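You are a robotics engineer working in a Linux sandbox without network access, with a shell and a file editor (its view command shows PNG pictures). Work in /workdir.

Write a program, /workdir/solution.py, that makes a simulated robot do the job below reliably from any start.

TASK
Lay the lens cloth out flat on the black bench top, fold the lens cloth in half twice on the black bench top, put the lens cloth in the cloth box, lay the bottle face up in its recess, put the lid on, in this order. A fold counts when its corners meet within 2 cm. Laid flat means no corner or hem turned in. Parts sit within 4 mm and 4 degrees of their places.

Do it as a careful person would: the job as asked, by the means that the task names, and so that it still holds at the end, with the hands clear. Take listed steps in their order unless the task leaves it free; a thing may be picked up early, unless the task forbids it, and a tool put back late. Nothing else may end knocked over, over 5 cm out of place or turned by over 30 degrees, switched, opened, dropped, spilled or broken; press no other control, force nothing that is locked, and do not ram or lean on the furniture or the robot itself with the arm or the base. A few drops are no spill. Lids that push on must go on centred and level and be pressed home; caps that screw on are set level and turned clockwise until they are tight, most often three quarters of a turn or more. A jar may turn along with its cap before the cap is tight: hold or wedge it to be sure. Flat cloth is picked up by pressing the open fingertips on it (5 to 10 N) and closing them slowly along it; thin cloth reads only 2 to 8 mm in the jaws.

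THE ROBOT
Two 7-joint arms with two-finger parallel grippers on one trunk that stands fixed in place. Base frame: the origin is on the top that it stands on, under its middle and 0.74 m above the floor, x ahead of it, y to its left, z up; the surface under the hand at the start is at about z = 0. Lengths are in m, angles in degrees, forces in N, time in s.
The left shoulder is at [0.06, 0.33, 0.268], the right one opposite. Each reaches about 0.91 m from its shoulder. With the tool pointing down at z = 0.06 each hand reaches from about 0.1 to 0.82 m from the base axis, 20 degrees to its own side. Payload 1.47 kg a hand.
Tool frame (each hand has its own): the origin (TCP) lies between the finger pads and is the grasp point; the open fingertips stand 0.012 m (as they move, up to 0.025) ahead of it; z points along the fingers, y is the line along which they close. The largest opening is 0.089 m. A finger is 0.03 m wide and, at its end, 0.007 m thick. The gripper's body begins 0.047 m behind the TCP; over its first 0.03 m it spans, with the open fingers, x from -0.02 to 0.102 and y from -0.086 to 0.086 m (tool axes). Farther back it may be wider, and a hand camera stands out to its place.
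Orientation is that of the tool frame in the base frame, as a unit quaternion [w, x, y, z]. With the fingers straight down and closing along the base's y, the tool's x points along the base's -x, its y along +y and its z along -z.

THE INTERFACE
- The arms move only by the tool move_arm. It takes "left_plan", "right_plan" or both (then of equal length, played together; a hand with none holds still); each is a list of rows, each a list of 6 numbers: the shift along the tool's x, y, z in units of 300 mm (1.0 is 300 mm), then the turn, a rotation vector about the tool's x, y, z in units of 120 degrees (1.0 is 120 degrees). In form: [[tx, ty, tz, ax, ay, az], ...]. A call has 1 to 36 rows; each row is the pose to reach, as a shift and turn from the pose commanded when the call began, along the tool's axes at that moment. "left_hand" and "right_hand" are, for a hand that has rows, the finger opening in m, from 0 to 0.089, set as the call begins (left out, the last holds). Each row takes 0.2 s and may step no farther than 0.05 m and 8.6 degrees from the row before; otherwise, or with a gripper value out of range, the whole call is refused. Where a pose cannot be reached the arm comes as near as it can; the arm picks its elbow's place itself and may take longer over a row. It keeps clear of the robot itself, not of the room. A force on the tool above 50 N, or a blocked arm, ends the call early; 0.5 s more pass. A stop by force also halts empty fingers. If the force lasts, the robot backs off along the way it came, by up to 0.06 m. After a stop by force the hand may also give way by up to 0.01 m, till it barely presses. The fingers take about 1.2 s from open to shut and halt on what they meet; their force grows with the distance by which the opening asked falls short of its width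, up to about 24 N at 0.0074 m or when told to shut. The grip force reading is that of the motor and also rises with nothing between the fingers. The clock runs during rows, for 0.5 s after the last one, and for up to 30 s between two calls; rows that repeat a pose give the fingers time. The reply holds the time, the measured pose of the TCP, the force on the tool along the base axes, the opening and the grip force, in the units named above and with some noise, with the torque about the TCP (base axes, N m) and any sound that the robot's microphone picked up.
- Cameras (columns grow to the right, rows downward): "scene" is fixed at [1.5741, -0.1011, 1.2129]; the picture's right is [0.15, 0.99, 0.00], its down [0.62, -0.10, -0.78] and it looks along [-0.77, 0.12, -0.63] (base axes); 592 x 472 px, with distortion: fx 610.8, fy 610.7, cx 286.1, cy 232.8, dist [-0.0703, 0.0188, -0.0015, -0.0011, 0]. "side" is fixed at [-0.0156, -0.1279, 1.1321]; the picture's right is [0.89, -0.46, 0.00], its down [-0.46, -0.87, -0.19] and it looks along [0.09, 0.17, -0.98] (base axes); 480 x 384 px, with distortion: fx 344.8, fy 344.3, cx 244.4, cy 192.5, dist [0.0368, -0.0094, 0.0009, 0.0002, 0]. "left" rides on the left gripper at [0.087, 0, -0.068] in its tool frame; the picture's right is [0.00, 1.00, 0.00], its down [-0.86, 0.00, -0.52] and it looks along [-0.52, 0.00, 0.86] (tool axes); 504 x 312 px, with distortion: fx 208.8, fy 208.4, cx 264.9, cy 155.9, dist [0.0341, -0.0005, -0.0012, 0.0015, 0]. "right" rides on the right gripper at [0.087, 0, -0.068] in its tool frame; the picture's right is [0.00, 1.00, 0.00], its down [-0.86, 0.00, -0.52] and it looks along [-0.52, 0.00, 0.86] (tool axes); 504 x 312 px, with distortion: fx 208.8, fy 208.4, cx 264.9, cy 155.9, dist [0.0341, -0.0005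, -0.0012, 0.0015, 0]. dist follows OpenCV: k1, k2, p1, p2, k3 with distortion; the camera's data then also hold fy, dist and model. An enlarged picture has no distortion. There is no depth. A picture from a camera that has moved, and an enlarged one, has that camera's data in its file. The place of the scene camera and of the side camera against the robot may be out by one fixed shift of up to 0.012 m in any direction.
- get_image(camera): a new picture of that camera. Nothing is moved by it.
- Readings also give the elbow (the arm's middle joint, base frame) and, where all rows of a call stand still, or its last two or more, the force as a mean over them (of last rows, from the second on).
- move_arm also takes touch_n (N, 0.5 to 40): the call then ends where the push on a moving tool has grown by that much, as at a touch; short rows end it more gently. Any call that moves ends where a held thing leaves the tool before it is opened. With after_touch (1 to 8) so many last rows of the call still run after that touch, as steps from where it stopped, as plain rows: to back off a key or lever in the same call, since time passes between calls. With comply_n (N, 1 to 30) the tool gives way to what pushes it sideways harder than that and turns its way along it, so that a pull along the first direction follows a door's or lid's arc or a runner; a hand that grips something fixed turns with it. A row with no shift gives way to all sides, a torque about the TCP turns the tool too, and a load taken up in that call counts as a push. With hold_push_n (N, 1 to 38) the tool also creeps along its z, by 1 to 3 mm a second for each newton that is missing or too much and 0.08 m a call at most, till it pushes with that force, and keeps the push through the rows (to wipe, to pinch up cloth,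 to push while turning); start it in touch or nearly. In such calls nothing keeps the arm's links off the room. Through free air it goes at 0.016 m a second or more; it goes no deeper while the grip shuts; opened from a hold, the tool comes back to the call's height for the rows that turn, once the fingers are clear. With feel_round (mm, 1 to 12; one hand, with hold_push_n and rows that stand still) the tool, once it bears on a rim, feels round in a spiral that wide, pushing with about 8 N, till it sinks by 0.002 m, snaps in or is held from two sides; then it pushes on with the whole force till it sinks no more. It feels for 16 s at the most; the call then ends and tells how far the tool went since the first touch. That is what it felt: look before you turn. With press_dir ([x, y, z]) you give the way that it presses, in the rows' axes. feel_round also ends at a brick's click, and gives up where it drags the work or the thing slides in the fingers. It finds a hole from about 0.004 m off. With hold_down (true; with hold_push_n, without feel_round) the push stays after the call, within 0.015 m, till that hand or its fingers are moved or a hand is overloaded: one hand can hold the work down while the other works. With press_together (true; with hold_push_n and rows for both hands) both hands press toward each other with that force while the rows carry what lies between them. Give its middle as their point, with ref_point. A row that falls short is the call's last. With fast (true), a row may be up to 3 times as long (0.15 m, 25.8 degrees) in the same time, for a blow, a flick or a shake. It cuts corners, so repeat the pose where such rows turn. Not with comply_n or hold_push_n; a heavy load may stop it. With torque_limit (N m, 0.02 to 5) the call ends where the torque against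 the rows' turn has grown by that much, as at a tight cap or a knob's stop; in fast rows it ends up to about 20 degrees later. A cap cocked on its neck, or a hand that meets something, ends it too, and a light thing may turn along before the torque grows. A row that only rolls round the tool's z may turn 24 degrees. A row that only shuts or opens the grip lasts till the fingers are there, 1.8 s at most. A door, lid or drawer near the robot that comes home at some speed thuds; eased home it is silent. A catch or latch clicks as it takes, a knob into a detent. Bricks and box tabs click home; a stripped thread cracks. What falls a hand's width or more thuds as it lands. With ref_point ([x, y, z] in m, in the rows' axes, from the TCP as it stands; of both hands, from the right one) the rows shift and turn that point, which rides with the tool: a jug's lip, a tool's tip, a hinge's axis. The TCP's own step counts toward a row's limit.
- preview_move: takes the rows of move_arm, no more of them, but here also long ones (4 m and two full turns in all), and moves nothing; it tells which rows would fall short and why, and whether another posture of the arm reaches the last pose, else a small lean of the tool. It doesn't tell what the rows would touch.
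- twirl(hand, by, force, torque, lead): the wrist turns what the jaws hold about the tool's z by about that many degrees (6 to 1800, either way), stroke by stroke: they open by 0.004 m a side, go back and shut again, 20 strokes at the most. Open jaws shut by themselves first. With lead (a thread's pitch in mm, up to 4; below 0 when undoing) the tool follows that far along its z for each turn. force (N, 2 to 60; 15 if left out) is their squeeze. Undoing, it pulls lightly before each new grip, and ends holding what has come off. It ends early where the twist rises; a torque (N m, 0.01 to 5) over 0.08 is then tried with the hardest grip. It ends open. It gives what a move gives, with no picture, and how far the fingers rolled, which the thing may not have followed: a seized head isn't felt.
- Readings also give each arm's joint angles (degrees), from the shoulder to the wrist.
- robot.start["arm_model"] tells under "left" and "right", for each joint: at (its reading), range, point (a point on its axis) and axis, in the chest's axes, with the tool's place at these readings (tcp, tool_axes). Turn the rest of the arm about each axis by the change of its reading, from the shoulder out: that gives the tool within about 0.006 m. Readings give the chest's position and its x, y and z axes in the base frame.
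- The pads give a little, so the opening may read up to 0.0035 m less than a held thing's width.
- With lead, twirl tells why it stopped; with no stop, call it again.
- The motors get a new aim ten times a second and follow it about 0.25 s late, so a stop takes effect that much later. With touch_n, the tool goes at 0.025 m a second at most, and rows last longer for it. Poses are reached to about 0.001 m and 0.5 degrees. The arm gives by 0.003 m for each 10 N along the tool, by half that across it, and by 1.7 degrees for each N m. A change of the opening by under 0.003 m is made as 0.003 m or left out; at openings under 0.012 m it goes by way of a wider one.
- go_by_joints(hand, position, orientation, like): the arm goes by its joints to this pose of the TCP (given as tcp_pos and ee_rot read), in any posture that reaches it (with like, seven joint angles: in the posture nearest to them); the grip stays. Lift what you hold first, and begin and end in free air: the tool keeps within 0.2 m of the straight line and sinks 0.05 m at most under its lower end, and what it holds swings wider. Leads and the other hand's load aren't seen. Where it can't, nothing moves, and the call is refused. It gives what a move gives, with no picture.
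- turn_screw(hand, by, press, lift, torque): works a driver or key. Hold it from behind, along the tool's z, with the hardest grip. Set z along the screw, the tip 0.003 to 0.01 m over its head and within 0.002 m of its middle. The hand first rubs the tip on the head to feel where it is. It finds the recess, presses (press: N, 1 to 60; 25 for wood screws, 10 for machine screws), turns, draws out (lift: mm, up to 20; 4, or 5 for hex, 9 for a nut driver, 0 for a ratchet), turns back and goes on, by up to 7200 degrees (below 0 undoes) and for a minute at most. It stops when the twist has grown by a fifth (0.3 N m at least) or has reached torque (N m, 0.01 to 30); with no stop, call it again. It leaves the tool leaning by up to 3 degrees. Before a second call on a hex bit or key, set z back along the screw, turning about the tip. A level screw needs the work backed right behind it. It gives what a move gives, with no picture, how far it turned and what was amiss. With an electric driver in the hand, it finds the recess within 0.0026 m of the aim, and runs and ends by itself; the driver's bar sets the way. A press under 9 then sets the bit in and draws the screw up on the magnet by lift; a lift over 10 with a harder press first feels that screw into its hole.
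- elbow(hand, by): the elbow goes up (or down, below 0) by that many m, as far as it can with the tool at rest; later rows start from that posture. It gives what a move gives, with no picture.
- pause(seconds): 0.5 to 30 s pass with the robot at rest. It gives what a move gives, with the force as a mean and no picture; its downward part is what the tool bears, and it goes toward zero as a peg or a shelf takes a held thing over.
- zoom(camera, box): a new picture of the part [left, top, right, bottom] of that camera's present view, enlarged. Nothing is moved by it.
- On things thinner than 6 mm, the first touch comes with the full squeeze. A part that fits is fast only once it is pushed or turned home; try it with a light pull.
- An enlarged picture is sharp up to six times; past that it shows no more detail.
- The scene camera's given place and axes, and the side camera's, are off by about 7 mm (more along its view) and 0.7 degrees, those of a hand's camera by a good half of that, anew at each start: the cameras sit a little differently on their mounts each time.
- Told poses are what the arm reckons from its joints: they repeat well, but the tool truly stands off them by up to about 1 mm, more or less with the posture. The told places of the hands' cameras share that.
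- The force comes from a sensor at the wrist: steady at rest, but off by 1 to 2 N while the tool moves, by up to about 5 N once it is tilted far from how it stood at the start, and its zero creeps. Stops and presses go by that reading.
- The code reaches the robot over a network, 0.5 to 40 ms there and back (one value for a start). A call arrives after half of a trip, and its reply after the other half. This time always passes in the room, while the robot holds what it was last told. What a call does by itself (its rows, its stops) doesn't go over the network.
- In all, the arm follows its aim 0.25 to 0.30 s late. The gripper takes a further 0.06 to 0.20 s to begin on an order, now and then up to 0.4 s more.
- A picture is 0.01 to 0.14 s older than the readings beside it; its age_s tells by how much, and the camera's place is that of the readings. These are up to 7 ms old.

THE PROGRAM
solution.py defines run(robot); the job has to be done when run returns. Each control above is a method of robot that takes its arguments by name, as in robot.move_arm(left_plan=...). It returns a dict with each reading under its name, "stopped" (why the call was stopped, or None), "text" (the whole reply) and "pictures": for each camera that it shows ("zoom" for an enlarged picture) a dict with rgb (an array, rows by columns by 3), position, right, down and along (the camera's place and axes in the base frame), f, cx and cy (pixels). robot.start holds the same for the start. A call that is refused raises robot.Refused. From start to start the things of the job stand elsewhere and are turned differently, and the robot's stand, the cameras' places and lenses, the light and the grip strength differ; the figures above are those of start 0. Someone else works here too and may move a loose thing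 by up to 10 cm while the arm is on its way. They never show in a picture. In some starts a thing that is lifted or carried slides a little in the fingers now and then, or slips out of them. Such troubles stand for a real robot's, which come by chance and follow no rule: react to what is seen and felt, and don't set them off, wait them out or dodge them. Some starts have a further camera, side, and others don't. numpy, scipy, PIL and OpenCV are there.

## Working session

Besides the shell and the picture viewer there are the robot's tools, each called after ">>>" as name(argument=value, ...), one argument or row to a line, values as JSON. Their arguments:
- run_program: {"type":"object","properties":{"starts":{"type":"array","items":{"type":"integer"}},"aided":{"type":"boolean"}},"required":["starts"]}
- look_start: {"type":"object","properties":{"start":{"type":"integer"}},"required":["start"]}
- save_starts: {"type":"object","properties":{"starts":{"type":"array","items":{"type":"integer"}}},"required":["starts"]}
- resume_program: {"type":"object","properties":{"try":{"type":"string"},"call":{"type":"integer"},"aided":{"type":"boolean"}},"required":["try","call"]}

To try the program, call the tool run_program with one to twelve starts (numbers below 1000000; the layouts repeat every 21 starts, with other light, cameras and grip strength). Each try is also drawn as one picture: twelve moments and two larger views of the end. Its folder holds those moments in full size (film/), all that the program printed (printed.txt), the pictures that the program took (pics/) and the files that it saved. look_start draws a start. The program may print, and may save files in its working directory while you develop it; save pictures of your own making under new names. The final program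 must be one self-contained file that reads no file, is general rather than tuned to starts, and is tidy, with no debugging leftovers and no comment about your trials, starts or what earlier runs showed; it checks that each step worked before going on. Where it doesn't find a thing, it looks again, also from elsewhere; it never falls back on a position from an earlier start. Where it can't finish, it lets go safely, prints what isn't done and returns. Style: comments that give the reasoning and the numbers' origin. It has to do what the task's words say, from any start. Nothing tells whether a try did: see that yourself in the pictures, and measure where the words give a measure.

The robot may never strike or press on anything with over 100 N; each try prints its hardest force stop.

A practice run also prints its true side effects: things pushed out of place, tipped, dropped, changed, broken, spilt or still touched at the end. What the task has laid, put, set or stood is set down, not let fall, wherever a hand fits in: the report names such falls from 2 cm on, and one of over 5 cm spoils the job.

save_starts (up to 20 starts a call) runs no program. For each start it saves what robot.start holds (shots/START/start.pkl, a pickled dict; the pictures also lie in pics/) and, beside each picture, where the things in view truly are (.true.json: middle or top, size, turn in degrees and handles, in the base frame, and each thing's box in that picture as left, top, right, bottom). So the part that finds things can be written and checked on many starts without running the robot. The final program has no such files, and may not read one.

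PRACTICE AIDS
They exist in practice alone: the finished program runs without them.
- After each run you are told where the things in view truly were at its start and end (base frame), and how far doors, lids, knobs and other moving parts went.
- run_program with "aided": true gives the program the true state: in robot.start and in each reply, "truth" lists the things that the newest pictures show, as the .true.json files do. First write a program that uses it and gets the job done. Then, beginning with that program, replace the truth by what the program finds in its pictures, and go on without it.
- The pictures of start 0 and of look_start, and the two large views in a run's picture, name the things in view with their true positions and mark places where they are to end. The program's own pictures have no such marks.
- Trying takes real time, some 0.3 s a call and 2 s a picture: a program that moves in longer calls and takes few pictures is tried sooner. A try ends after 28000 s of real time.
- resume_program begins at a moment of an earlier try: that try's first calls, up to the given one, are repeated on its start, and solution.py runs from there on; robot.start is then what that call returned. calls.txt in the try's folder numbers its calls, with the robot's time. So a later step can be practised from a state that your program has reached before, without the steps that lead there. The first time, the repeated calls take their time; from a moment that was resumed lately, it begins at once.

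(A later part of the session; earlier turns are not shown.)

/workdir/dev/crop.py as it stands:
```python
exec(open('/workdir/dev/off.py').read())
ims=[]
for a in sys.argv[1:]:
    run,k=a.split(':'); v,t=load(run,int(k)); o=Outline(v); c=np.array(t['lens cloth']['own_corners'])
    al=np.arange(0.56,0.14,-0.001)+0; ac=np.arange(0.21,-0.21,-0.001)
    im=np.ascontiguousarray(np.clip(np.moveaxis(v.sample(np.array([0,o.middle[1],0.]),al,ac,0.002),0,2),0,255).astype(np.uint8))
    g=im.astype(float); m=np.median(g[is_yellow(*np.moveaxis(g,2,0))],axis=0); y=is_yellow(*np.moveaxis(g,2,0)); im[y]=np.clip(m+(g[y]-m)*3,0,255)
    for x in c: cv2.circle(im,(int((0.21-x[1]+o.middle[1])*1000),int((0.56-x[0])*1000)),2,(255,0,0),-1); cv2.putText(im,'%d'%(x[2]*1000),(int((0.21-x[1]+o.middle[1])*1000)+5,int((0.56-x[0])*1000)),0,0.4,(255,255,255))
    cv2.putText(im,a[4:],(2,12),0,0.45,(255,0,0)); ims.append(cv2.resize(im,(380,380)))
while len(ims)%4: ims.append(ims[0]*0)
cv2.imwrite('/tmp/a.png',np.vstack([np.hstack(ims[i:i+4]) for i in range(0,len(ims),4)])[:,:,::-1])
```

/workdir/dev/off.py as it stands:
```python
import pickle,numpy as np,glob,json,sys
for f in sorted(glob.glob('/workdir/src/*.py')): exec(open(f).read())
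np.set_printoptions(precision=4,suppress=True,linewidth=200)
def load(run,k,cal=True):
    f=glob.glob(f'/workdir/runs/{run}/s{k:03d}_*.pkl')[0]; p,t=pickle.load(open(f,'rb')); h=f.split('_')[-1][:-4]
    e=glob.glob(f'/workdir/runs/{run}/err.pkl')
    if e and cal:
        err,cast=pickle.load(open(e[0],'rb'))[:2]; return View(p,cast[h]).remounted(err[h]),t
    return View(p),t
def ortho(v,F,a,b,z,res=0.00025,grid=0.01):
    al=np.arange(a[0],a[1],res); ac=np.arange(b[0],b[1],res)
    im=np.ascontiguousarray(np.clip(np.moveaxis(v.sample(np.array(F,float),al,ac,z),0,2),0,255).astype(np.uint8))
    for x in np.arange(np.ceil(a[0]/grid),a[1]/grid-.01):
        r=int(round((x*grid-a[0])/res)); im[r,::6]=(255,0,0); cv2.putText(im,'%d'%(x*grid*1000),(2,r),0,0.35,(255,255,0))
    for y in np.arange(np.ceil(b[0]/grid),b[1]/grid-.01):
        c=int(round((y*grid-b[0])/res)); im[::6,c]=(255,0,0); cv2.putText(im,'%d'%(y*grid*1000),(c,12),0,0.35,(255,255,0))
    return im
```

>>> resume_program(
  try="037_start2",
  call=194,
  aided=true,
)

```text
start 2: the program ran to its end; ended at 517 s after 110 calls; force stops 0; side effects: none; picture: runs/059_start2/film.png
truly, at the start (base frame, m): lens cloth middle [0.244, 0.02, 0.02], its own corners [[0.269, -0.047, 0.001], [0.246, 0.034, 0.001], [0.214, 0.162, 0.001], [0.307, 0.046, 0.001]], 20% lying open; black bench top top [0.165, 0.03, 0.0], turned 90.0 degrees; cloth box top [0.343, 0.38, 0.004], turned 90.0 degrees; cleaner bottle middle [0.023, -0.206, 0.014], turned -93.0 degrees; box lid middle [0.331, -0.409, 0.019], turned 87.0 degrees; cloth box middle [0.305, 0.38, 0.025], turned 90.0 degrees
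truly, at the end (base frame, m): lens cloth middle [0.37, 0.027, 0.007], its own corners [[0.203, 0.159, 0.001], [0.279, -0.087, 0.001], [0.523, -0.097, 0.001], [0.492, 0.174, 0.004]], 75% lying open; black bench top top [0.165, 0.03, 0.0], turned 90.0 degrees; cloth box top [0.343, 0.38, 0.004], turned 90.0 degrees; cleaner bottle middle [0.023, -0.206, 0.014], turned -93.0 degrees; box lid middle [0.331, -0.409, 0.019], turned 87.0 degrees; cloth box middle [0.305, 0.38, 0.025], turned 90.0 degrees; yellow test lead middle [0.373, 0.786, 0.003]; yellow lead plug middle [0.253, 0.764, 0.006], turned 90.0 degrees
flat #4 [[177, 193, 1], [184, -120, 8], [497, -118, 5], [493, 192, 1]] top 0.01 | [3. 2. 4. 2.] | left True 0.0025 | right True 0.0019 | half 0.14500000000000002 | flat #42 [[184, 189, 1], [208, -124, 9], [498, -96, 3], [490, 201, 1]] top 0.018 | [4. 3. 8. 5.] | left True 0.0028 | right True 0.0028 | half 0.135 | flat #78 [[189, 155, 1], [266, -126, 1], [512, -112, 1], [480, 178, 1]] top 0.027 | [ 5. 39.  3.  1.] | left True 0.0031 | right True 0.0031 | half 0.115 | flat #110 [[203, 159, 1], [279, -87, 1], [523, -97, 1], [492, 174, 4]] top 0.044 | [ 1.  4. 18.  0.] |
```

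```bash
cd /workdir; python3 dev/crop.py $(ls runs/059_start2/s*_right.pkl | sed -E 's/runs.(.*).s0*([0-9]+)_right.pkl/\1:\2/')
```

```text
(no output)
```

```bash
cd /workdir; wc -l src/*.py dev/*.py; cat mk.sh; cat src/10_geometry.py
```

```text
   117 src/10_geometry.py
   374 src/20_arm.py
   296 src/30_sight.py
    76 src/40_cloth.py
   198 src/50_rigid.py
   391 src/60_job.py
   188 src/70_fold.py
    55 dev/base0.py
   113 dev/base1.py
   151 dev/base2.py
    18 dev/c1.py
    18 dev/c2.py
    27 dev/c3.py
    26 dev/c4.py
    57 dev/common.py
    11 dev/crop.py
    82 dev/devlog.py
    61 dev/exp.py
    57 dev/exp2.py
    12 dev/exp3.py
    18 dev/exp4.py
     6 dev/exp5.py
    22 dev/exp6.py
    29 dev/f1.py
   111 dev/f2.py
    11 dev/f3.py
    11 dev/f4.py
    55 dev/fake.py
    16 dev/full.py
    29 dev/g1.py
    22 dev/k2.py
    43 dev/kin.py
    13 dev/lib6.py
    21 dev/lib7.py
    24 dev/lib8.py
    82 dev/lib9.py
    16 dev/mont.py
    17 dev/off.py
   153 dev/old_fold.py
     6 dev/r1.py
    12 dev/r2.py
    16 dev/r3.py
     9 dev/t1.py
    16 dev/t10.py
    14 dev/t11.py
     9 dev/t12.py
     2 dev/t13.py
    14 dev/t14.py
    20 dev/t15.py
    12 dev/t16.py
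    15 dev/t17.py
    15 dev/t18.py
    14 dev/t19.py
    12 dev/t2.py
     8 dev/t20.py
    10 dev/t21.py
    15 dev/t22.py
     8 dev/t23.py
    11 dev/t24.py
    16 dev/t25.py
     9 dev/t3.py
    15 dev/t4.py
    12 dev/t5.py
    12 dev/t6.py
     4 dev/t7.py
    15 dev/t8.py
     9 dev/t9.py
    52 dev/vis0.py
  3409 total
#!/bin/bash
cat src/*.py > solution.py
[ -n "$1" ] && cat dev/devlog.py $1 >> solution.py
if [ -n "$2" ]; then python3 - >> solution.py <<P
import pickle,numpy as np
e,c,t=pickle.load(open('runs/$2/err.pkl','rb'))
f=lambda d:{k:np.array(v).tolist() for k,v in d.items()}
print('STATE=',(f(e),f(c),[np.array(x).tolist() for x in t]))
P
fi
python3 -c "import ast;ast.parse(open('solution.py').read())"
import copy
from collections import namedtuple
from itertools import islice, permutations, product

import cv2
import numpy as np
from scipy.ndimage import gaussian_filter1d, minimum_filter1d
from scipy.optimize import least_squares
from scipy.spatial.transform import Rotation as Rot

HANDS = ("left", "right")
SIDE = {"left": 1, "right": -1}
TIPS_DOWN = 0.026  # how far the ends of the shut fingers stand ahead of the TCP


class Trouble(Exception):
    """A step did not go as meant; the caller looks again and starts it anew."""


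class Slip(Trouble):
    """A held thing has left the fingers."""


# ----------------------------------------------------------------- geometry
def unit(v):
    v = np.asarray(v, float)
    return v / max(np.linalg.norm(v), 1e-12)


def dist(a, b):
    return float(np.linalg.norm(np.subtract(a, b)))


def towards(deg):
    return np.array([np.cos(np.radians(deg)), np.sin(np.radians(deg))])


def bearing(v):
    return float(np.degrees(np.arctan2(v[1], v[0])))


def wrap(deg, period=360):
    return (deg + period / 2) % period - period / 2


def left_of(v):
    return np.array([-v[1], v[0]])


def other(hand):
    return "left" if hand == "right" else "right"


def pose(xy, z, yaw=0.0, lean=(0.0, 0.0)):
    """A hand pose [x, y, z, yaw, lean x, lean y]. The fingers point down, the camera
    (tool +x) stands out towards yaw, and the wrist leans by |lean| degrees along lean.
    Unlike quaternions these numbers can be blended without crossing the wrist's stop."""
    return np.array([xy[0], xy[1], z, yaw, lean[0], lean[1]], float)


def tilts(leans):
    """The rotation that makes an upright hand lean so; for one lean or an array of them."""
    return Rot.from_rotvec(leans @ np.array([[0, 1, 0], [-1, 0, 0]]), degrees=True)


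def rotation(q):
    return tilts(q[4:]) * Rot.from_euler("xz", [180, q[3]], degrees=True)


def pose_of(position, rot):
    up = -rot.apply([0, 0, 1])
    lean = unit(up[:2]) * np.degrees(np.arctan2(np.hypot(up[0], up[1]), up[2]))
    upright = tilts(-lean) * rot
    return np.r_[position, bearing(upright.apply([1, 0, 0])), lean]


def tip_pose(xy, z, yaw, lean=(0.0, 0.0)):
    """The pose that puts the ends of the shut fingers there."""
    q = pose(xy, z, yaw, lean)
    q[:3] -= rotation(q).apply([0, 0, TIPS_DOWN])
    return q


def raised(q, z):
    return np.r_[q[:2], z, q[3:]]


def shifted(q, by):
    return np.r_[q[:2] + by, q[2:]]


def moved(q, old, new):
    """The pose q, taken along with a thing from one frame (x, y, yaw) to another."""
    turn = new[2] - old[2]
    spin = np.c_[towards(turn), towards(turn + 90)]
    return np.r_[new[:2] + spin @ (q[:2] - old[:2]), q[2], q[3] + turn, spin @ q[4:]]


def outside(points, frame, length, width, rounding=0.0):
    """How far points lie outside a rectangle with that frame (x, y, yaw); below 0 inside."""
    local = np.abs((points - frame[:2]) @ np.c_[towards(frame[2]), towards(frame[2] + 90)])
    over = local - np.array([length, width]) / 2 + rounding
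    return np.linalg.norm(np.maximum(over, 0), axis=1) + np.minimum(over.max(axis=1), 0) - rounding


def corners_of(frame, length, width):
    along, across = towards(frame[2]) * length / 2, towards(frame[2] + 90) * width / 2
    return frame[:2] + np.array([along + across, -along + across, -along - across, along - across])


def apart(frame, size, other_frame, other_size):
    """How far the edge of one rectangle stays outside another."""
    ring = corners_of(frame, *size[:2])
    edge = np.vstack([np.linspace(ring[i - 1], ring[i], 15) for i in range(4)])
    return outside(edge, other_frame, *other_size[:2]).min()
```

```bash
cd /workdir; cat src/20_arm.py
```

```text
# --------------------------------------------------------------------- arms
# The wall stands right behind the bench, whose back edge is at x = -0.18; the robot's
# pole stands on the origin.
WALL_X = -0.17
BENCH_FRONT = 0.515
POLE_RADIUS = 0.04
ARM_GAP = 0.012
# The hand as balls (x, y, z, radius in the tool frame): fingers, linkage, body, wrist, camera.
HAND_BALLS = np.array([[0, 0, 0, .03], [0, .04, -.055, .035], [0, -.04, -.055, .035],
                       [0, 0, -.10, .058], [0, 0, -.17, .048], [0, 0, -.247, .052],
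                       [.087, 0, -.068, .028]])
CAMERA = np.array([0.087, 0, -0.068])  # the hand camera in the tool frame, and its right, down, along
CAMERA_AXES = np.array([[0, 1, 0], [-0.857, 0, -0.516], [-0.516, 0, 0.857]])
# How far the upper arm may lean back, in degrees. The first that clears the wall is used.
BACK_LIMITS = (28, 20, 40, 12, 4)
LEANS = np.array([(x, y) for x in range(-42, 43, 3) for y in range(-42, 43, 3) if np.hypot(x, y) <= 42], float)
PARK = {h: pose((0.42, 0.45 * SIDE[h]), 0.26) for h in HANDS}


def touch_height(q, opening):
    """The TCP's height at which the lowest corner of a fingertip meets the bench."""
    corners = [[x, y * (opening / 2 + 0.005), 0.026] for x in (-0.012, 0.012) for y in (-1, 1)]
    return -rotation(q).apply(corners)[:, 2].min()


def gap_between(a, b):
    """The least gap between two sets of balls."""
    return (np.linalg.norm(a[:, None, :3] - b[None, :, :3], axis=2) - a[:, None, 3] - b[None, :, 3]).min()


class Arm:
    """One arm's kinematics. The controller keeps the arms neither off the wall nor safely
    off each other, so every move is played through on this model first."""

    def __init__(self, hand, model, chest):
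        self.hand = hand
        self.at = np.array(model["at"])
        self.limits = np.array(model["range"])
        self.points = np.array(model["point"]) + chest
        self.axes = np.array([unit(a) for a in model["axis"]])
        self.tcp = np.array(model["tcp"]) + chest
        self.tool = np.array(model["tool_axes"]).T
        self.shoulder = self.points[0]
        self.upper = dist(self.points[3], self.points[1])
        self.fore = dist(self.points[4], self.points[3])
        self.hand_length = (self.tcp - self.points[5]) @ self.tool[:, 2]
        self.wrist_offset = dist(self.tcp - self.hand_length * self.tool[:, 2], self.points[5])
        # the elbow joint sits beside the upper arm's axis, by this angle
        self.elbow_skew = np.degrees(np.arctan2(dist(self.points[3], self.points[2]),
                                                dist(self.points[2], self.points[1])))

    def forward(self, joints):
        turns = Rot.from_rotvec(self.axes * np.radians(joints - self.at)[:, None]).as_matrix()
        rot, shift, points, axes = np.eye(3), np.zeros(3), [], []
        for point, axis, turn in zip(self.points, self.axes, turns):
            points.append(rot @ point + shift)
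            axes.append(rot @ axis)
            shift = shift + rot @ (point - turn @ point)
            rot = rot @ turn
        return rot @ self.tcp + shift, rot @ self.tool, np.array(points), np.array(axes)

    def follow(self, joints, q):
        """The joints after a short step to q: the controller takes the least joint motion."""
        goal = rotation(q).as_matrix()
        for _ in range(3):
            tcp, rot, points, axes = self.forward(joints)
            miss = np.r_[q[:3] - tcp, Rot.from_matrix(goal @ rot.T).as_rotvec()]
            jac = np.vstack([np.cross(axes, tcp - points).T, axes.T])
            joints = joints + np.degrees(jac.T @ np.linalg.solve(jac @ jac.T + 1e-5 * np.eye(6), miss))
        return joints

    def posture(self, q):
        """The joints for q with the elbow up and the wrist unwound."""
        joints = np.array([-SIDE[self.hand] * self.heading(q), -10, 0, 115, 0, 70, 0])
        tcp, rot = self.forward(joints)[:2]
        start, goal = pose_of(tcp, Rot.from_matrix(rot)), np.r_[q[:3], self.yaw_near(q, q[3]), q[4:]]
        start[3] = self.yaw_near(start, start[3])
        for t in np.linspace(0.2, 1, 5):
            joints = self.follow(joints, start + (goal - start) * t)
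        return joints

    def balls(self, joints):
        """Column, upper arm, elbow housings, forearm and hand, as balls."""
        tcp, rot, points, axes = self.forward(joints)
        top, elbow, wrist = points[2], points[3], points[4]
        arm = ([np.r_[self.shoulder - [0, 0, z], .07] for z in (0, .08, .16, .24)]
               + [np.r_[self.shoulder + (top - self.shoulder) * t, .06] for t in (.33, .67, 1)]
               + [np.r_[elbow + side * axes[3], .055] for side in (-.06, .06)]
               + [np.r_[elbow + (wrist - elbow) * t, .06] for t in (.2, .4, .6, .8, 1)])
        return np.vstack([arm, np.c_[tcp + HAND_BALLS[:, :3] @ rot.T, HAND_BALLS[:, 3]]])

    def room(self, joints):
        """The arm's gap to the wall and the pole, the hand's to the arm's own column, and the
        wrist's and the camera's to the bench."""
        balls = self.balls(joints)
        gaps = np.minimum(balls[:, 0] - WALL_X, np.hypot(balls[:, 0], balls[:, 1]) - POLE_RADIUS) - balls[:, 3]
        above = np.hypot(np.maximum(balls[-3:, 0] - BENCH_FRONT, 0), np.maximum(balls[-3:, 2], 0)) - balls[-3:, 3]
        return min(gaps.min(), gap_between(balls[:4], balls[-len(HAND_BALLS):]), above.min())

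    def heading(self, xy):
        return bearing(np.asarray(xy)[:2] - self.shoulder[:2])

    def radius(self, xy):
        return dist(np.asarray(xy)[:2], self.shoulder[:2])

    def yaw_near(self, xy, yaw, period=360):
        """The wrist is at mid-range with the camera pointing away from the shoulder."""
        return self.heading(xy) + wrap(yaw - self.heading(xy), period)

    def strain(self, tcp, leans, back_limit=BACK_LIMITS[0]):
        """How far the arm is from an easy posture with each of these leans (0: easy): it must
        be neither stretched, nor folded shut (the elbow's stop is at a span of 0.134), nor
        lean far back, unless it faces sideways, where the wall is not behind it."""
        up = tilts(leans).apply([0, 0, 1])
        flange = tcp + self.hand_length * up - self.shoulder
        out = flange * [1, 1, 0]
        across = out - np.sum(up * out, axis=1)[:, None] * up
        wrist = flange - self.wrist_offset * across / np.linalg.norm(across, axis=1)[:, None]
        span = np.linalg.norm(wrist, axis=1)
        ahead = np.sum(wrist * out, axis=1) / np.linalg.norm(out, axis=1)
        opening = np.arccos(np.clip((self.upper ** 2 + span ** 2 - self.fore ** 2) / (2 * self.upper * span), -1, 1))
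        back = np.degrees(np.arctan2(wrist[:, 2], ahead) + opening) - 90 + self.elbow_skew
        back -= 0.5 * np.maximum(np.abs(np.degrees(np.arctan2(out[:, 1], out[:, 0]))) - 40, 0)
        return (np.maximum(span - (self.upper + self.fore - 0.022), 0) + np.maximum(0.146 - span, 0)
                + np.maximum(back - back_limit, 0) * 0.005)

    def eased(self, q, back_limit=BACK_LIMITS[0]):
        """q with the least further lean, to or from the shoulder, that makes it an easy pose."""
        extra = np.array(sorted(np.arange(-50, 50.5, 0.5), key=abs))
        leans = q[4:] + extra[:, None] * towards(self.heading(q))
        return np.r_[q[:4], leans[np.argmin(self.strain(q[:3], leans, back_limit))]]


class Arms:
    """Checked motion of both arms."""

    def __init__(self, robot):
        self.robot = robot
        self.now = robot.start
        chest = np.array(robot.start["chest position"])
        self.arm = {h: Arm(h, robot.start["arm_model"][h], chest) for h in HANDS}
        self.things = {}  # {thing: frame} of what the hands must keep clear of
        self.rehearsing = False

    def can(self, action, *args):
        """Whether all moves of that action are free. It is played on the model alone."""
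        before = self.now, self.rehearsing
        self.rehearsing = True
        try:
            action(*args)
            return True
        except Trouble:
            return False
        finally:
            self.now, self.rehearsing = before

    def _imagine(self, joints):
        self.now = dict(self.now)
        for h, angles in joints.items():
            tcp, rot = self.arm[h].forward(angles)[:2]
            self.now.update({h + "_tcp_pos": tcp, h + "_joint angles": angles,
                             h + "_ee_rot": np.roll(Rot.from_matrix(rot).as_quat(), 1)})

    def frame(self, hand):
        w, x, y, z = self.now[hand + "_ee_rot"]
        return np.array(self.now[hand + "_tcp_pos"]), Rot.from_quat([x, y, z, w])

    def at(self, hand):
        q = pose_of(*self.frame(hand))
        q[3] = self.arm[hand].yaw_near(q, q[3])
        return q

    def joints(self, hand):
        return np.array(self.now[hand + "_joint angles"], float)

    def opening(self, hand):
        return self.now[hand + "_gripper_width"]

    def _rows(self, ways, step, turn, back_limit):
        """Poses, one per row, along the straight ways of one or both hands, in step."""
        fine = {h: [self.at(h)] for h in ways}
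        for leg in zip(*ways.values()):
            goals = {h: np.r_[q[:3], self.arm[h].yaw_near(q, q[3]), q[4:]] for h, q in zip(ways, leg)}
            starts = {h: fine[h][-1] for h in ways}
            count = max(max(dist(goals[h][:3], starts[h][:3]) / step, dist(goals[h][3:], starts[h][3:]) / turn)
                        for h in ways)
            count = max(1, int(np.ceil(count)))
            for h in ways:
                fine[h] += [starts[h] + (goals[h] - starts[h]) * (i + 1) / count for i in range(count)]
        if back_limit is None:
            return {h: fine[h][1:] for h in ways}
        fine = {h: fine[h][:1] + [self.arm[h].eased(q, back_limit) for q in fine[h][1:]] for h in ways}
        rows = {h: [] for h in ways}
        for i in range(1, len(next(iter(fine.values())))):
            parts = max(1, int(np.ceil(max(dist(fine[h][i][3:], fine[h][i - 1][3:]) for h in ways) / turn - 1e-6)))
            for h in ways:
                rows[h] += [fine[h][i - 1] + (fine[h][i] - fine[h][i - 1]) * (k + 1) / parts for k in range(parts)]
        return rows

    def gap(self, joints):
        """The gap between the arms with these joints; an arm that is not named stays as it is."""
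        return gap_between(*(self.arm[h].balls(joints[h] if h in joints else self.joints(h)) for h in HANDS))

    def room(self, hand, joints):
        """The arm's gap to all that stands about."""
        balls = self.arm[hand].balls(joints)[-len(HAND_BALLS):]
        gaps = [np.hypot(np.maximum(outside(balls[:, :2], frame, *thing.size[:2]), 0),
                         np.maximum(balls[:, 2] - thing.size[2], 0)) - balls[:, 3] for thing, frame in self.things.items()]
        return np.r_[(self.arm[hand].room(joints), *gaps)].min()

    def _objection(self, course):
        """What speaks against this course ({hand: joints} for each moment), or None. A move out
        of a tight place is fine as long as it makes nothing worse."""
        slack = 0 if self.rehearsing else 1  # a rehearsal is stricter, since the arms follow the model only roughly
        least_gap = min(ARM_GAP + 0.004 * (1 - slack), self.gap({}) - 0.002)
        least_room = {h: min(0.004 * (1 - slack), self.room(h, self.joints(h)) - 0.003) for h in HANDS}
        for joints in course:
            for h, angles in joints.items():
                arm = self.arm[h]
                if (angles < arm.limits[:, 0] - 3 * slack).any() or (angles > arm.limits[:, 1] + 3 * slack).any():
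                    return f"the {h} arm cannot reach that way"
                if self.room(h, angles) < least_room[h]:
                    return f"the {h} arm has no room that way"
            if self.gap(joints) < least_gap:
                return "the arms would meet"
        return None

    def _course(self, rows):
        joints = {h: self.joints(h) for h in rows}
        for row in zip(*rows.values()):
            joints = {h: self.arm[h].follow(joints[h], q) for h, q in zip(rows, row)}
            yield joints

    def _play(self, rows, options):
        plans = {}
        for h in rows:
            origin, rot = self.frame(h)
            plans[h + "_plan"] = [[*(rot.inv().apply(q[:3] - origin) / 0.3),
                                   *((rot.inv() * rotation(q)).as_rotvec(degrees=True) / 120)] for q in rows[h]]
        self.now = self.robot.move_arm(**plans, **options)
        stopped = self.now["stopped"]
        if stopped and "held thing" in stopped:
            raise Slip(stopped)
        if stopped and "as much as was asked" not in stopped:
            raise Trouble(stopped)
        if not stopped and "out of reach" in self.now["text"]:
            for h in rows:
                if dist(self.at(h)[:3], rows[h][-1][:3]) > 0.008:
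                    raise Trouble(f"the {h} hand fell short of its goal")
        return bool(stopped)

    def move(self, ways, grip=None, step=0.045, fast=False, exact=False, rest=0, **options):
        """Moves the hands through their waypoints ({hand: pose or list of poses}).
        exact: no lean is added to spare the arm. rest: so many further rows stand still at the
        end. Returns whether a touch that was asked for ended the move."""
        ways = {h: np.atleast_2d(way) for h, way in ways.items()}
        # a row may step 0.05 m and 8.6 degrees, a fast row three times that
        step, turn = (0.10, 20) if fast else (step, 7.5)
        for back_limit in (None,) if exact else BACK_LIMITS:
            rows = self._rows(ways, step, turn, back_limit)
            course = list(self._course(rows))
            objection = self._objection(course)
            if objection is None:
                break
        else:
            raise Trouble(objection)
        if self.rehearsing:
            self._imagine(course[-1])
            return False
        rows = {h: r + r[-1:] * rest for h, r in rows.items()}
        if fast:
            options["fast"] = True
        if grip is not None:
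            options.update({h + "_hand": grip for h in ways})
        for first in range(0, len(next(iter(rows.values()))), 36):
            if self._play({h: r[first:first + 36] for h, r in rows.items()}, options):
                return True
        return False

    def grip(self, hands, opening, **options):
        self.move({h: self.at(h) for h in hands}, grip=opening, exact=True, **options)

    def rise(self, hands, z, **options):
        if any(self.at(h)[2] < z - 0.003 for h in hands):
            self.move({h: raised(self.at(h), max(z, self.at(h)[2])) for h in hands}, **options)

    def hop(self, hand, q):
        """Takes a free hand to q by its joints. That swings it round its shoulder, and undoes the
        drift of elbow and wrist that straight moves bring. If the direct way is barred, it goes by
        way of a pose farther out."""
        self.rise([hand], 0.10, fast=True)
        arm, goal = self.arm[hand], self.arm[hand].posture(q)
        detours = [pose(arm.shoulder[:2] + 0.36 * towards(heading), z, heading)
                   for heading in sorted((-65, -35, 0, 35, 65), key=lambda h: abs(h - arm.heading(q))) for z in (0.16, 0.3)]
        objection, refusals = None, 0
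        for way in [[]] + [[detour] for detour in detours]:
            stops = [self.joints(hand)] + [arm.posture(via) for via in way] + [goal]
            course = np.vstack([np.linspace(a, b, 2 + int(np.abs(b - a).max() / 8))[1:] for a, b in zip(stops, stops[1:])])
            if min(arm.forward(joints)[0][2] for joints in course) < min(q[2], 0.10) - 0.015:
                continue
            objection = self._objection({hand: joints} for joints in course)
            if objection is None:
                objection = self._by_joints(hand, way + [q], stops[1:])
                if objection is None:
                    return
                refusals += 1
                if refusals == 2:
                    break
        raise Trouble(objection or f"the {hand} hand would sweep the bench")

    def _by_joints(self, hand, way, postures):
        """Returns the controller's objection, if it has one."""
        if self.rehearsing:
            return self._imagine({hand: postures[-1]})
        for q, joints in zip(way, postures):
            x, y, z, w = rotation(q).as_quat()
            try:
                self.now = self.robot.go_by_joints(hand=hand, position=list(q[:3]), orientation=[w, x, y, z], like=list(joints))
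            except self.robot.Refused as refusal:
                return str(refusal)
            if self.now["stopped"]:
                raise Trouble(self.now["stopped"])
        return None

    def elbow_up(self, hand):
        """Where the upper arm has drifted back towards the wall, brings it upright with the hand at rest."""
        if self.joints(hand)[1] > -20:
            return
        if self.rehearsing:
            self._imagine({hand: self.arm[hand].posture(self.at(hand))})
        else:
            self.now = self.robot.elbow(hand=hand, by=0.1)

    def park(self, *hands):
        for hand in hands:
            if dist(self.at(hand)[:3], PARK[hand][:3]) > 0.02:
                self.hop(hand, PARK[hand])

    def suits(self, hand, q):
        """Whether that pose is easy for the arm and leaves it room."""
        arm = self.arm[hand]
        if arm.strain(q[:3], q[None, 4:])[0] > 0 or abs(wrap(q[3] - arm.heading(q))) > 150:
            return False
        joints = arm.posture(q)
        return self.room(hand, joints) > 0.008 and self.gap({hand: joints}) > ARM_GAP + 0.008

    def _cheapest(self, hand, poses, costs):
        easy = np.flatnonzero(self.arm[hand].strain(poses[:, :3], poses[:, 4:]) == 0)
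        for i in easy[np.argsort(costs[easy])][:300]:
            if self.suits(hand, poses[i]):
                return poses[i]
        raise Trouble(f"the {hand} hand has no room at {np.round(poses[:, :2].mean(axis=0), 2)}")

    def grasp_pose(self, hand, xy, yaw):
        """A pose with the fingertips on the bench at xy. If the hand has to lean, it does so mainly
        about the line of closing, so that both fingertips stay at one height."""
        poses = np.array([tip_pose(xy, -0.003, self.arm[hand].yaw_near(xy, yaw), lean) for lean in LEANS])
        return self._cheapest(hand, poses, np.hypot(LEANS @ towards(yaw), 4 * LEANS @ towards(yaw + 90)))

    def view_pose(self, hand, xy, height, yaws):
        """A pose whose camera, at that height, looks steeply down at xy. The fingers fill the
        picture's lower part, so xy is put 9 degrees above its middle: 22 off the tool's axis."""
        poses, costs = [], []
        leans = LEANS[(LEANS % 6 == 0).all(axis=1)]
        for rank, yaw in enumerate(yaws):
            rots = tilts(leans) * rotation(pose(xy, 0, yaw))
            rays = rots.apply([-np.sin(np.radians(22)), 0, np.cos(np.radians(22))])
            tcps = np.r_[xy, 0] + rays * height / rays[:, 2:] - rots.apply(CAMERA)
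            slant = np.degrees(np.arccos(-rays[:, 2]))
            poses.append(np.c_[tcps, np.full(len(leans), yaw), leans][slant < 55])
            costs.append((slant + 0.7 * np.linalg.norm(leans, axis=1) + 4 * rank)[slant < 55])
        return self._cheapest(hand, np.vstack(poses), np.concatenate(costs))
```

```bash
cd /workdir; cat src/30_sight.py
```

```text
# -------------------------------------------------------------------- sight
# The colour tests compare channels with each other, so they hold in any light.
def is_yellow(r, g, b):
    return (np.minimum(r, g) - b > 0.3 * np.maximum(r, g) + 6) & (g > 0.68 * r) & (g < 1.25 * r)


def is_blue(r, g, b):
    return (b - r > 0.24 * b + 5) & (b > 1.02 * g) & (g > r)


def is_green(r, g, b):
    return (g - r > 0.14 * g + 6) & (g > 1.03 * b)


class View:
    """An undistorted picture and the place it was taken from."""

    def __init__(self, picture, cast=1.0):
        self.rgb = cv2.GaussianBlur((picture["rgb"] / cast).astype(np.float32), (0, 0), 0.8)
        self.position = np.array(picture["position"])
        self.axes = np.array([picture["right"], picture["down"], picture["along"]])
        self.f, self.middle = picture["f"], np.array([picture["cx"], picture["cy"]])
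        # where a thing's outline is not its own: along the frame, and at the fingers
        self.blind = np.ones(self.rgb.shape[:2], np.uint8)
        self.blind[3:-3, 3:-3] = 0

    def remounted(self, error):
        """This view with the camera shifted and turned (m, rad, along its own axes)."""
        view = copy.copy(self)
        view.position = self.position + error[:3] @ self.axes
        view.axes = Rot.from_rotvec(error[3:]).as_matrix().T @ self.axes
        return view

    def pixels(self, points):
        rays = (np.asarray(points) - self.position) @ self.axes.T
        return self.middle + self.f * rays[..., :2] / np.maximum(rays[..., 2:], 1e-3)

    def on_plane(self, pixels, z):
        rays = np.c_[(pixels - self.middle) / self.f, np.ones(len(pixels))] @ self.axes
        return self.position[:2] + rays[:, :2] * (z - self.position[2]) / np.minimum(rays[:, 2:], -0.05)

    def colours(self, pixels):
        pixels = pixels.astype(np.float32)
        return cv2.remap(self.rgb, pixels[..., 0], pixels[..., 1], cv2.INTER_LINEAR, borderMode=cv2.BORDER_REPLICATE)

    def sample(self, frame, along, across, z):
        """The colours, as (r, g, b), on a grid of points given in a thing's frame."""
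        u, v = np.meshgrid(along, across, indexing="ij")
        xy = frame[:2] + u[..., None] * towards(frame[2]) + v[..., None] * towards(frame[2] + 90)
        return np.moveaxis(self.colours(self.pixels(np.dstack([xy, np.full(u.shape, z)]))), 2, 0)

    def patches(self, colour, z, least):
        """The patches of that colour with at least that area at the height z, largest first, as
        (area, outline in pixels, which of these pixels are truly the patch's edge)."""
        mask = colour(*np.moveaxis(self.rgb, 2, 0)).astype(np.uint8)
        found = []
        for contour in cv2.findContours(mask, cv2.RETR_EXTERNAL, cv2.CHAIN_APPROX_NONE)[0]:
            edge = contour[:, 0]
            area = cv2.contourArea(self.on_plane(edge, z).astype(np.float32))
            if area >= least and len(edge) >= 12:
                found.append((area, self._sharpened(edge), self.blind[edge[:, 1], edge[:, 0]] == 0))
        return sorted(found, key=lambda patch: -patch[0])

    def _sharpened(self, edge):
        """Moves each pixel of an outline across it, to where the colour changes fastest."""
        normals = (np.roll(edge, -3, axis=0) - np.roll(edge, 3, axis=0))[:, ::-1] * [1, -1]
        normals = normals / np.maximum(np.linalg.norm(normals, axis=1, keepdims=True), 1)
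        steps = np.arange(-3, 3.1, 0.5)
        profiles = self.colours(edge[:, None] + steps[:, None] * normals[:, None])
        weights = np.sum(np.diff(profiles, axis=1) ** 2, axis=2) ** 2 + 1e-6
        return edge + normals * (weights @ (steps[1:] - 0.25) / weights.sum(axis=1))[:, None]


Sight = namedtuple("Sight", "frame lift edge")


class Thing:
    """A rigid thing. It is found by a coloured part that is an upright rectangular block.
    A frame is (x, y, yaw), with yaw along the length."""
    name = colour = length = width = bottom = top = None
    size = None      # length, width and height of the whole thing
    rounding = 0.0
    seat = (0.0, 0, 0.0)
    close_up = 0.35  # the camera's height for a measurement

    def misses(self, view, edge, frame, lift=0.0):
        """By how much the rays through these edge pixels miss the block's outline."""
        return np.min([outside(view.on_plane(edge, z + lift), frame, self.length, self.width, self.rounding)
                       for z in np.linspace(self.bottom, self.top, 3)], axis=0)

    def _fit(self, view, edge, lift):
        """Fits x, y, yaw and lift; the lift shows in how large the block looks, if it fills enough pixels."""
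        held = 0.04 if np.ptp(edge, axis=0).max() > 70 else 2.0
        middle, _, yaw = cv2.minAreaRect(view.on_plane(edge, self.top + lift).astype(np.float32))
        bounds = [-np.inf] * 3 + [-0.025], [np.inf] * 3 + [0.085]
        fits = []
        for turn in (0, 90):
            x = np.r_[middle, yaw + turn, lift]
            for scale in (0.05 * self.width, 0.015 * self.width):
                fit = least_squares(lambda x: np.r_[self.misses(view, edge, x[:3], x[3]), held * (x[3] - lift)], x,
                                    loss="cauchy", f_scale=scale, x_scale=[0.001, 0.001, 0.5, 0.002], bounds=bounds)
                x = fit.x
            fits.append(fit)
        return min(fits, key=lambda f: f.cost)

    def spot(self, view, lift=0.0):
        """A sight of the thing, or None if the view does not show it. It is expected to stand
        that much above the bench."""
        full = self.length * self.width
        for area, edge, true in view.patches(self.colour, self.top + lift, 0.35 * full):
            # a block's outline is convex: dents in it come from glare, or from things in front
            hull = cv2.convexHull(edge.astype(np.float32))
            true = true & [cv2.pointPolygonTest(hull, tuple(pixel), True) < 3 for pixel in edge]
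            if area < 2 * full and true.mean() > 0.3:
                edge = edge[true][::1 + true.sum() // 300]
                fit = self._fit(view, edge, lift)
                if np.mean(np.abs(fit.fun) < 0.04 * self.width + 0.002) > 0.65:
                    frame = self.recognise(view, fit.x[:3], fit.x[3])
                    if frame is not None:
                        return Sight(frame, fit.x[3], edge)
        return None

    def recognise(self, view, block, lift):
        """The thing's frame, given its block's, or None if that block is something else."""
        raise NotImplementedError


# The kit's sizes are as measured on it.
class Box(Thing):
    """Its yaw points from the bottle's end, which holds dark foam, to the cloth's end."""
    name, colour = "box", staticmethod(is_blue)
    length, width, bottom, top, rounding = 0.28, 0.21, 0.0, 0.05, 0.005
    size = (0.28, 0.21, 0.05)

    def recognise(self, view, block, lift):
        for frame in (block, block + [0, 0, 180]):
            r, g, b = view.sample(frame, np.linspace(-0.11, -0.08, 5), [-0.08, -0.07, 0.07, 0.08], 0.02)
            if np.mean(~is_blue(r, g, b) & ~is_yellow(r, g, b)) > 0.5:
                return np.r_[frame[:2], wrap(frame[2])]
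        return None


class Lid(Thing):
    """A plate on a low lip, with a dark knob in its middle."""
    name, colour = "lid", staticmethod(is_blue)
    length, width, bottom, top = 0.284, 0.214, 0.008, 0.012
    size = (0.284, 0.214, 0.012)
    # It is held by the knob: that is so thick, the fingertips stay so high, and the hand may be so turned.
    thickness, tips_at, turns = 0.034, 0.015, (0, 90, 180, 270)
    # Its seat: so far along the box, so turned against it, and so high (the box's height less the lip).
    seat = (0.0, 0, 0.042)
    seated_within = 0.002  # with one side of its lip on the box's rim it stands 4 mm high
    spare_in_box = 0.02

    def recognise(self, view, block, lift):
        knob = is_blue(*view.sample(block, [-0.004, 0.004], [-0.004, 0.004], 0.034 + lift))
        plate = is_blue(*view.sample(block, [-0.1, -0.08, 0.08, 0.1], [-0.07, 0.07], self.top + lift))
        return block if knob.mean() < 0.5 and plate.mean() > 0.7 else None


class Bottle(Thing):
    """Found by its green label. Its yaw points to the cap."""
    name, colour = "bottle", staticmethod(is_green)
    length, width, bottom, top = 0.050, 0.022, 0.028, 0.028
    size = (0.108, 0.034, 0.028)
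    thickness, tips_at, turns = 0.034, 0.008, (0, 180)
    seat = (-0.100, 90, 0.004)
    seated_within = 0.004  # with one end on the foam it stands 7 mm high
    spare_in_box = 0.007   # the box's walls leave the fingers no more
    close_up = 0.24
    label_offset = 0.016  # from the label's middle to the bottle's

    def recognise(self, view, block, lift):
        z = self.top + lift
        rim = view.sample(block, [-0.031, 0.031], [-0.006, 0.006], z)
        if np.median(rim[0]) < 1.3 * view.sample(block, [-0.022, 0.022], [-0.009, 0.009], z)[0].mean():
            return None  # no white body round it

        def cap_ahead(frame):
            # The label reads towards the cap, and its lower line is the longer one. Also the
            # cap is darker than the bench.
            ends = np.r_[np.linspace(-0.02, -0.013, 8), np.linspace(0.013, 0.02, 8)]
            line = view.sample(frame, ends, np.linspace(-0.006, -0.002, 5), z)[0].mean()
            cap = view.sample(frame, np.linspace(0.048, 0.064, 5), np.linspace(-0.008, 0.008, 5), 0.02 + lift).mean()
            return np.log(line + 1) - 0.3 * np.log(cap + 1)

        frame = max((block, block + [0, 0, 180]), key=cap_ahead)
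        return np.r_[frame[:2] + self.label_offset * towards(frame[2]), wrap(frame[2])]


BOX, LID, BOTTLE = Box(), Lid(), Bottle()
# Where the hands look when they search; each view shows some 0.3 m round its place.
SEARCH = {"left": [(0.3, 0.36), (0.3, 0.05), (0.25, 0.58), (0.15, 0.1)],
          "right": [(0.3, -0.36), (0.17, -0.13), (0.17, -0.54), (0.35, 0.0)]}


class Eyes:
    """Takes pictures with the hands' cameras and corrects for how these truly sit."""

    def __init__(self, arms):
        self.arms = arms
        self.lens = {h: arms.robot.get_image(camera=h)["pictures"][h] for h in HANDS}
        self.cast = {h: self._cast(self.lens[h]["rgb"]) for h in HANDS}
        self.error = {h: np.zeros(6) for h in HANDS}

    @staticmethod
    def _cast(rgb):
        """The camera's colour cast, from the bench top, which is the commonest dark grey."""
        pixels = rgb.reshape(-1, 3).astype(float)
        light = pixels.max(axis=1)
        grey = np.median(pixels[(light > 35) & (light < 130) & (np.ptp(pixels, axis=1) < 0.25 * light)], axis=0)
        return grey / grey.mean() * [1.015, 1, 0.985]  # the bench itself is slightly bluish

    def snap(self, hand, point=None, radius=None):
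        """A picture, enlarged to the ball of that radius round the point if one is given."""
        lens = self.lens[hand]
        size = np.array(lens["rgb"].shape[1::-1])
        tcp, rot = self.arms.frame(hand)
        box = np.r_[0, 0, size]
        if point is not None:
            ray = CAMERA_AXES @ (rot.inv().apply(point - tcp) - CAMERA)
            middle = np.clip([lens["cx"], lens["cy"]] + lens["f"] * ray[:2] / ray[2], 0, size)
            half = max(lens["f"] * radius / ray[2], 20)
            box = np.r_[np.maximum(middle - half, 0), np.minimum(middle + half, size)]
        picture = self.arms.robot.zoom(camera=hand, box=[int(v) for v in box])["pictures"]["zoom"]
        view = View(picture, self.cast[hand]).remounted(self.error[hand])
        gap = self.arms.opening(hand) / 2
        tip = 0.028 - 0.28 * gap  # the fingers draw back as they open
        for side in (-1, 1):
            corners = [[x, side * (gap + y), z] for x in (-0.019, 0.019)
                       for y, z in ((-0.004, tip), (0.012, tip), (-0.004, -0.04), (0.04, -0.04))]
            hull = cv2.convexHull(view.pixels(tcp + rot.apply(corners)).astype(np.int32))
            cv2.fillConvexPoly(view.blind, hull, 1)
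        return view

    def look(self, hand, xy, height, radius, *yaws):
        """Brings the hand's camera over xy, with one of these yaws if any are given, and takes a picture."""
        arms = self.arms
        q = arms.view_pose(hand, xy, height, yaws or arms.arm[hand].heading(xy) + np.array([0, -45, 45, -90, 90]))
        if dist(arms.at(hand), q) > 0.01:
            arms.hop(hand, q)
        if arms.opening(hand) < 0.085:
            arms.grip([hand], 0.089)
        return None if arms.rehearsing else self.snap(hand, np.r_[xy, 0], radius)

    def find(self, hand, thing, guess=None, lift=0.0):
        """A sight of the thing from close by. Where it is not at the guess, the hand looks over
        its part of the bench from several places."""
        for place in [None] + SEARCH[hand]:
            try:
                if place is not None:
                    seen = thing.spot(self.look(hand, np.array(place), 0.42, 0.3))
                    guess, lift = (None, 0.0) if seen is None else seen[:2]
                for _ in range(3 if guess is not None else 0):
                    # Turned sideways the hand can look straight down, so that the box does not show under its lid.
                    yaws = self.arms.arm[hand].heading(guess) + np.array([-90, 90]) if lift > 0.03 else []
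                    seen = thing.spot(self.look(hand, guess[:2], thing.close_up + lift, 0.55 * thing.length + 0.06, *yaws), lift)
                    if seen is None:
                        break
                    if dist(seen.frame[:2], guess[:2]) < 0.03:
                        return seen
                    guess, lift = seen[:2]
            except Trouble as trouble:
                print(f"looking for the {thing.name}: {trouble}")
        raise Trouble(f"the {thing.name} is not to be seen")

    def calibrate(self, hand, thing, frame):
        """Each camera sits some 4 mm and half a degree off its told place. A thing of known size,
        seen from three sides, shows by how much: only the true mount makes the views agree."""
        heading = np.clip(self.arms.arm[hand].heading(frame), -30, 30)
        self.error[hand] = np.zeros(6)
        sights = []
        for turn, height in ((-75, 0.35), (0, 0.30), (75, 0.35)):
            view = self.look(hand, frame[:2], height, 0.21, heading + turn)
            seen = thing.spot(view)
            if seen is None:
                raise Trouble(f"the {thing.name} was not seen from all sides")
            sights.append((view, seen.edge))

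        def misses(x):
            return np.concatenate([thing.misses(view.remounted(x[:6]), edge, x[6:]) for view, edge in sights])

        def costs(x, scale):
            # stray pixels saturate; all edges together count as 30 readings good to 0.5 mm
            edges = scale * np.arctan(misses(x) / scale)
            return np.r_[edges / 0.0005 * np.sqrt(30 / len(edges)), x[:3] / [0.004, 0.004, 0.008], x[3:6] / np.radians(0.4)]

        x = np.r_[np.zeros(6), frame]
        for scale in (0.015, 0.004, 0.001):
            x = least_squares(costs, x, args=(scale,), x_scale=[.001] * 3 + [.003] * 3 + [.001, .001, .5]).x
        if np.mean(np.abs(misses(x)) < 0.002) < 0.8:
            raise Trouble(f"the views of the {thing.name} disagree")
        self.error[hand] = x[:6]
        return x[6:]
```

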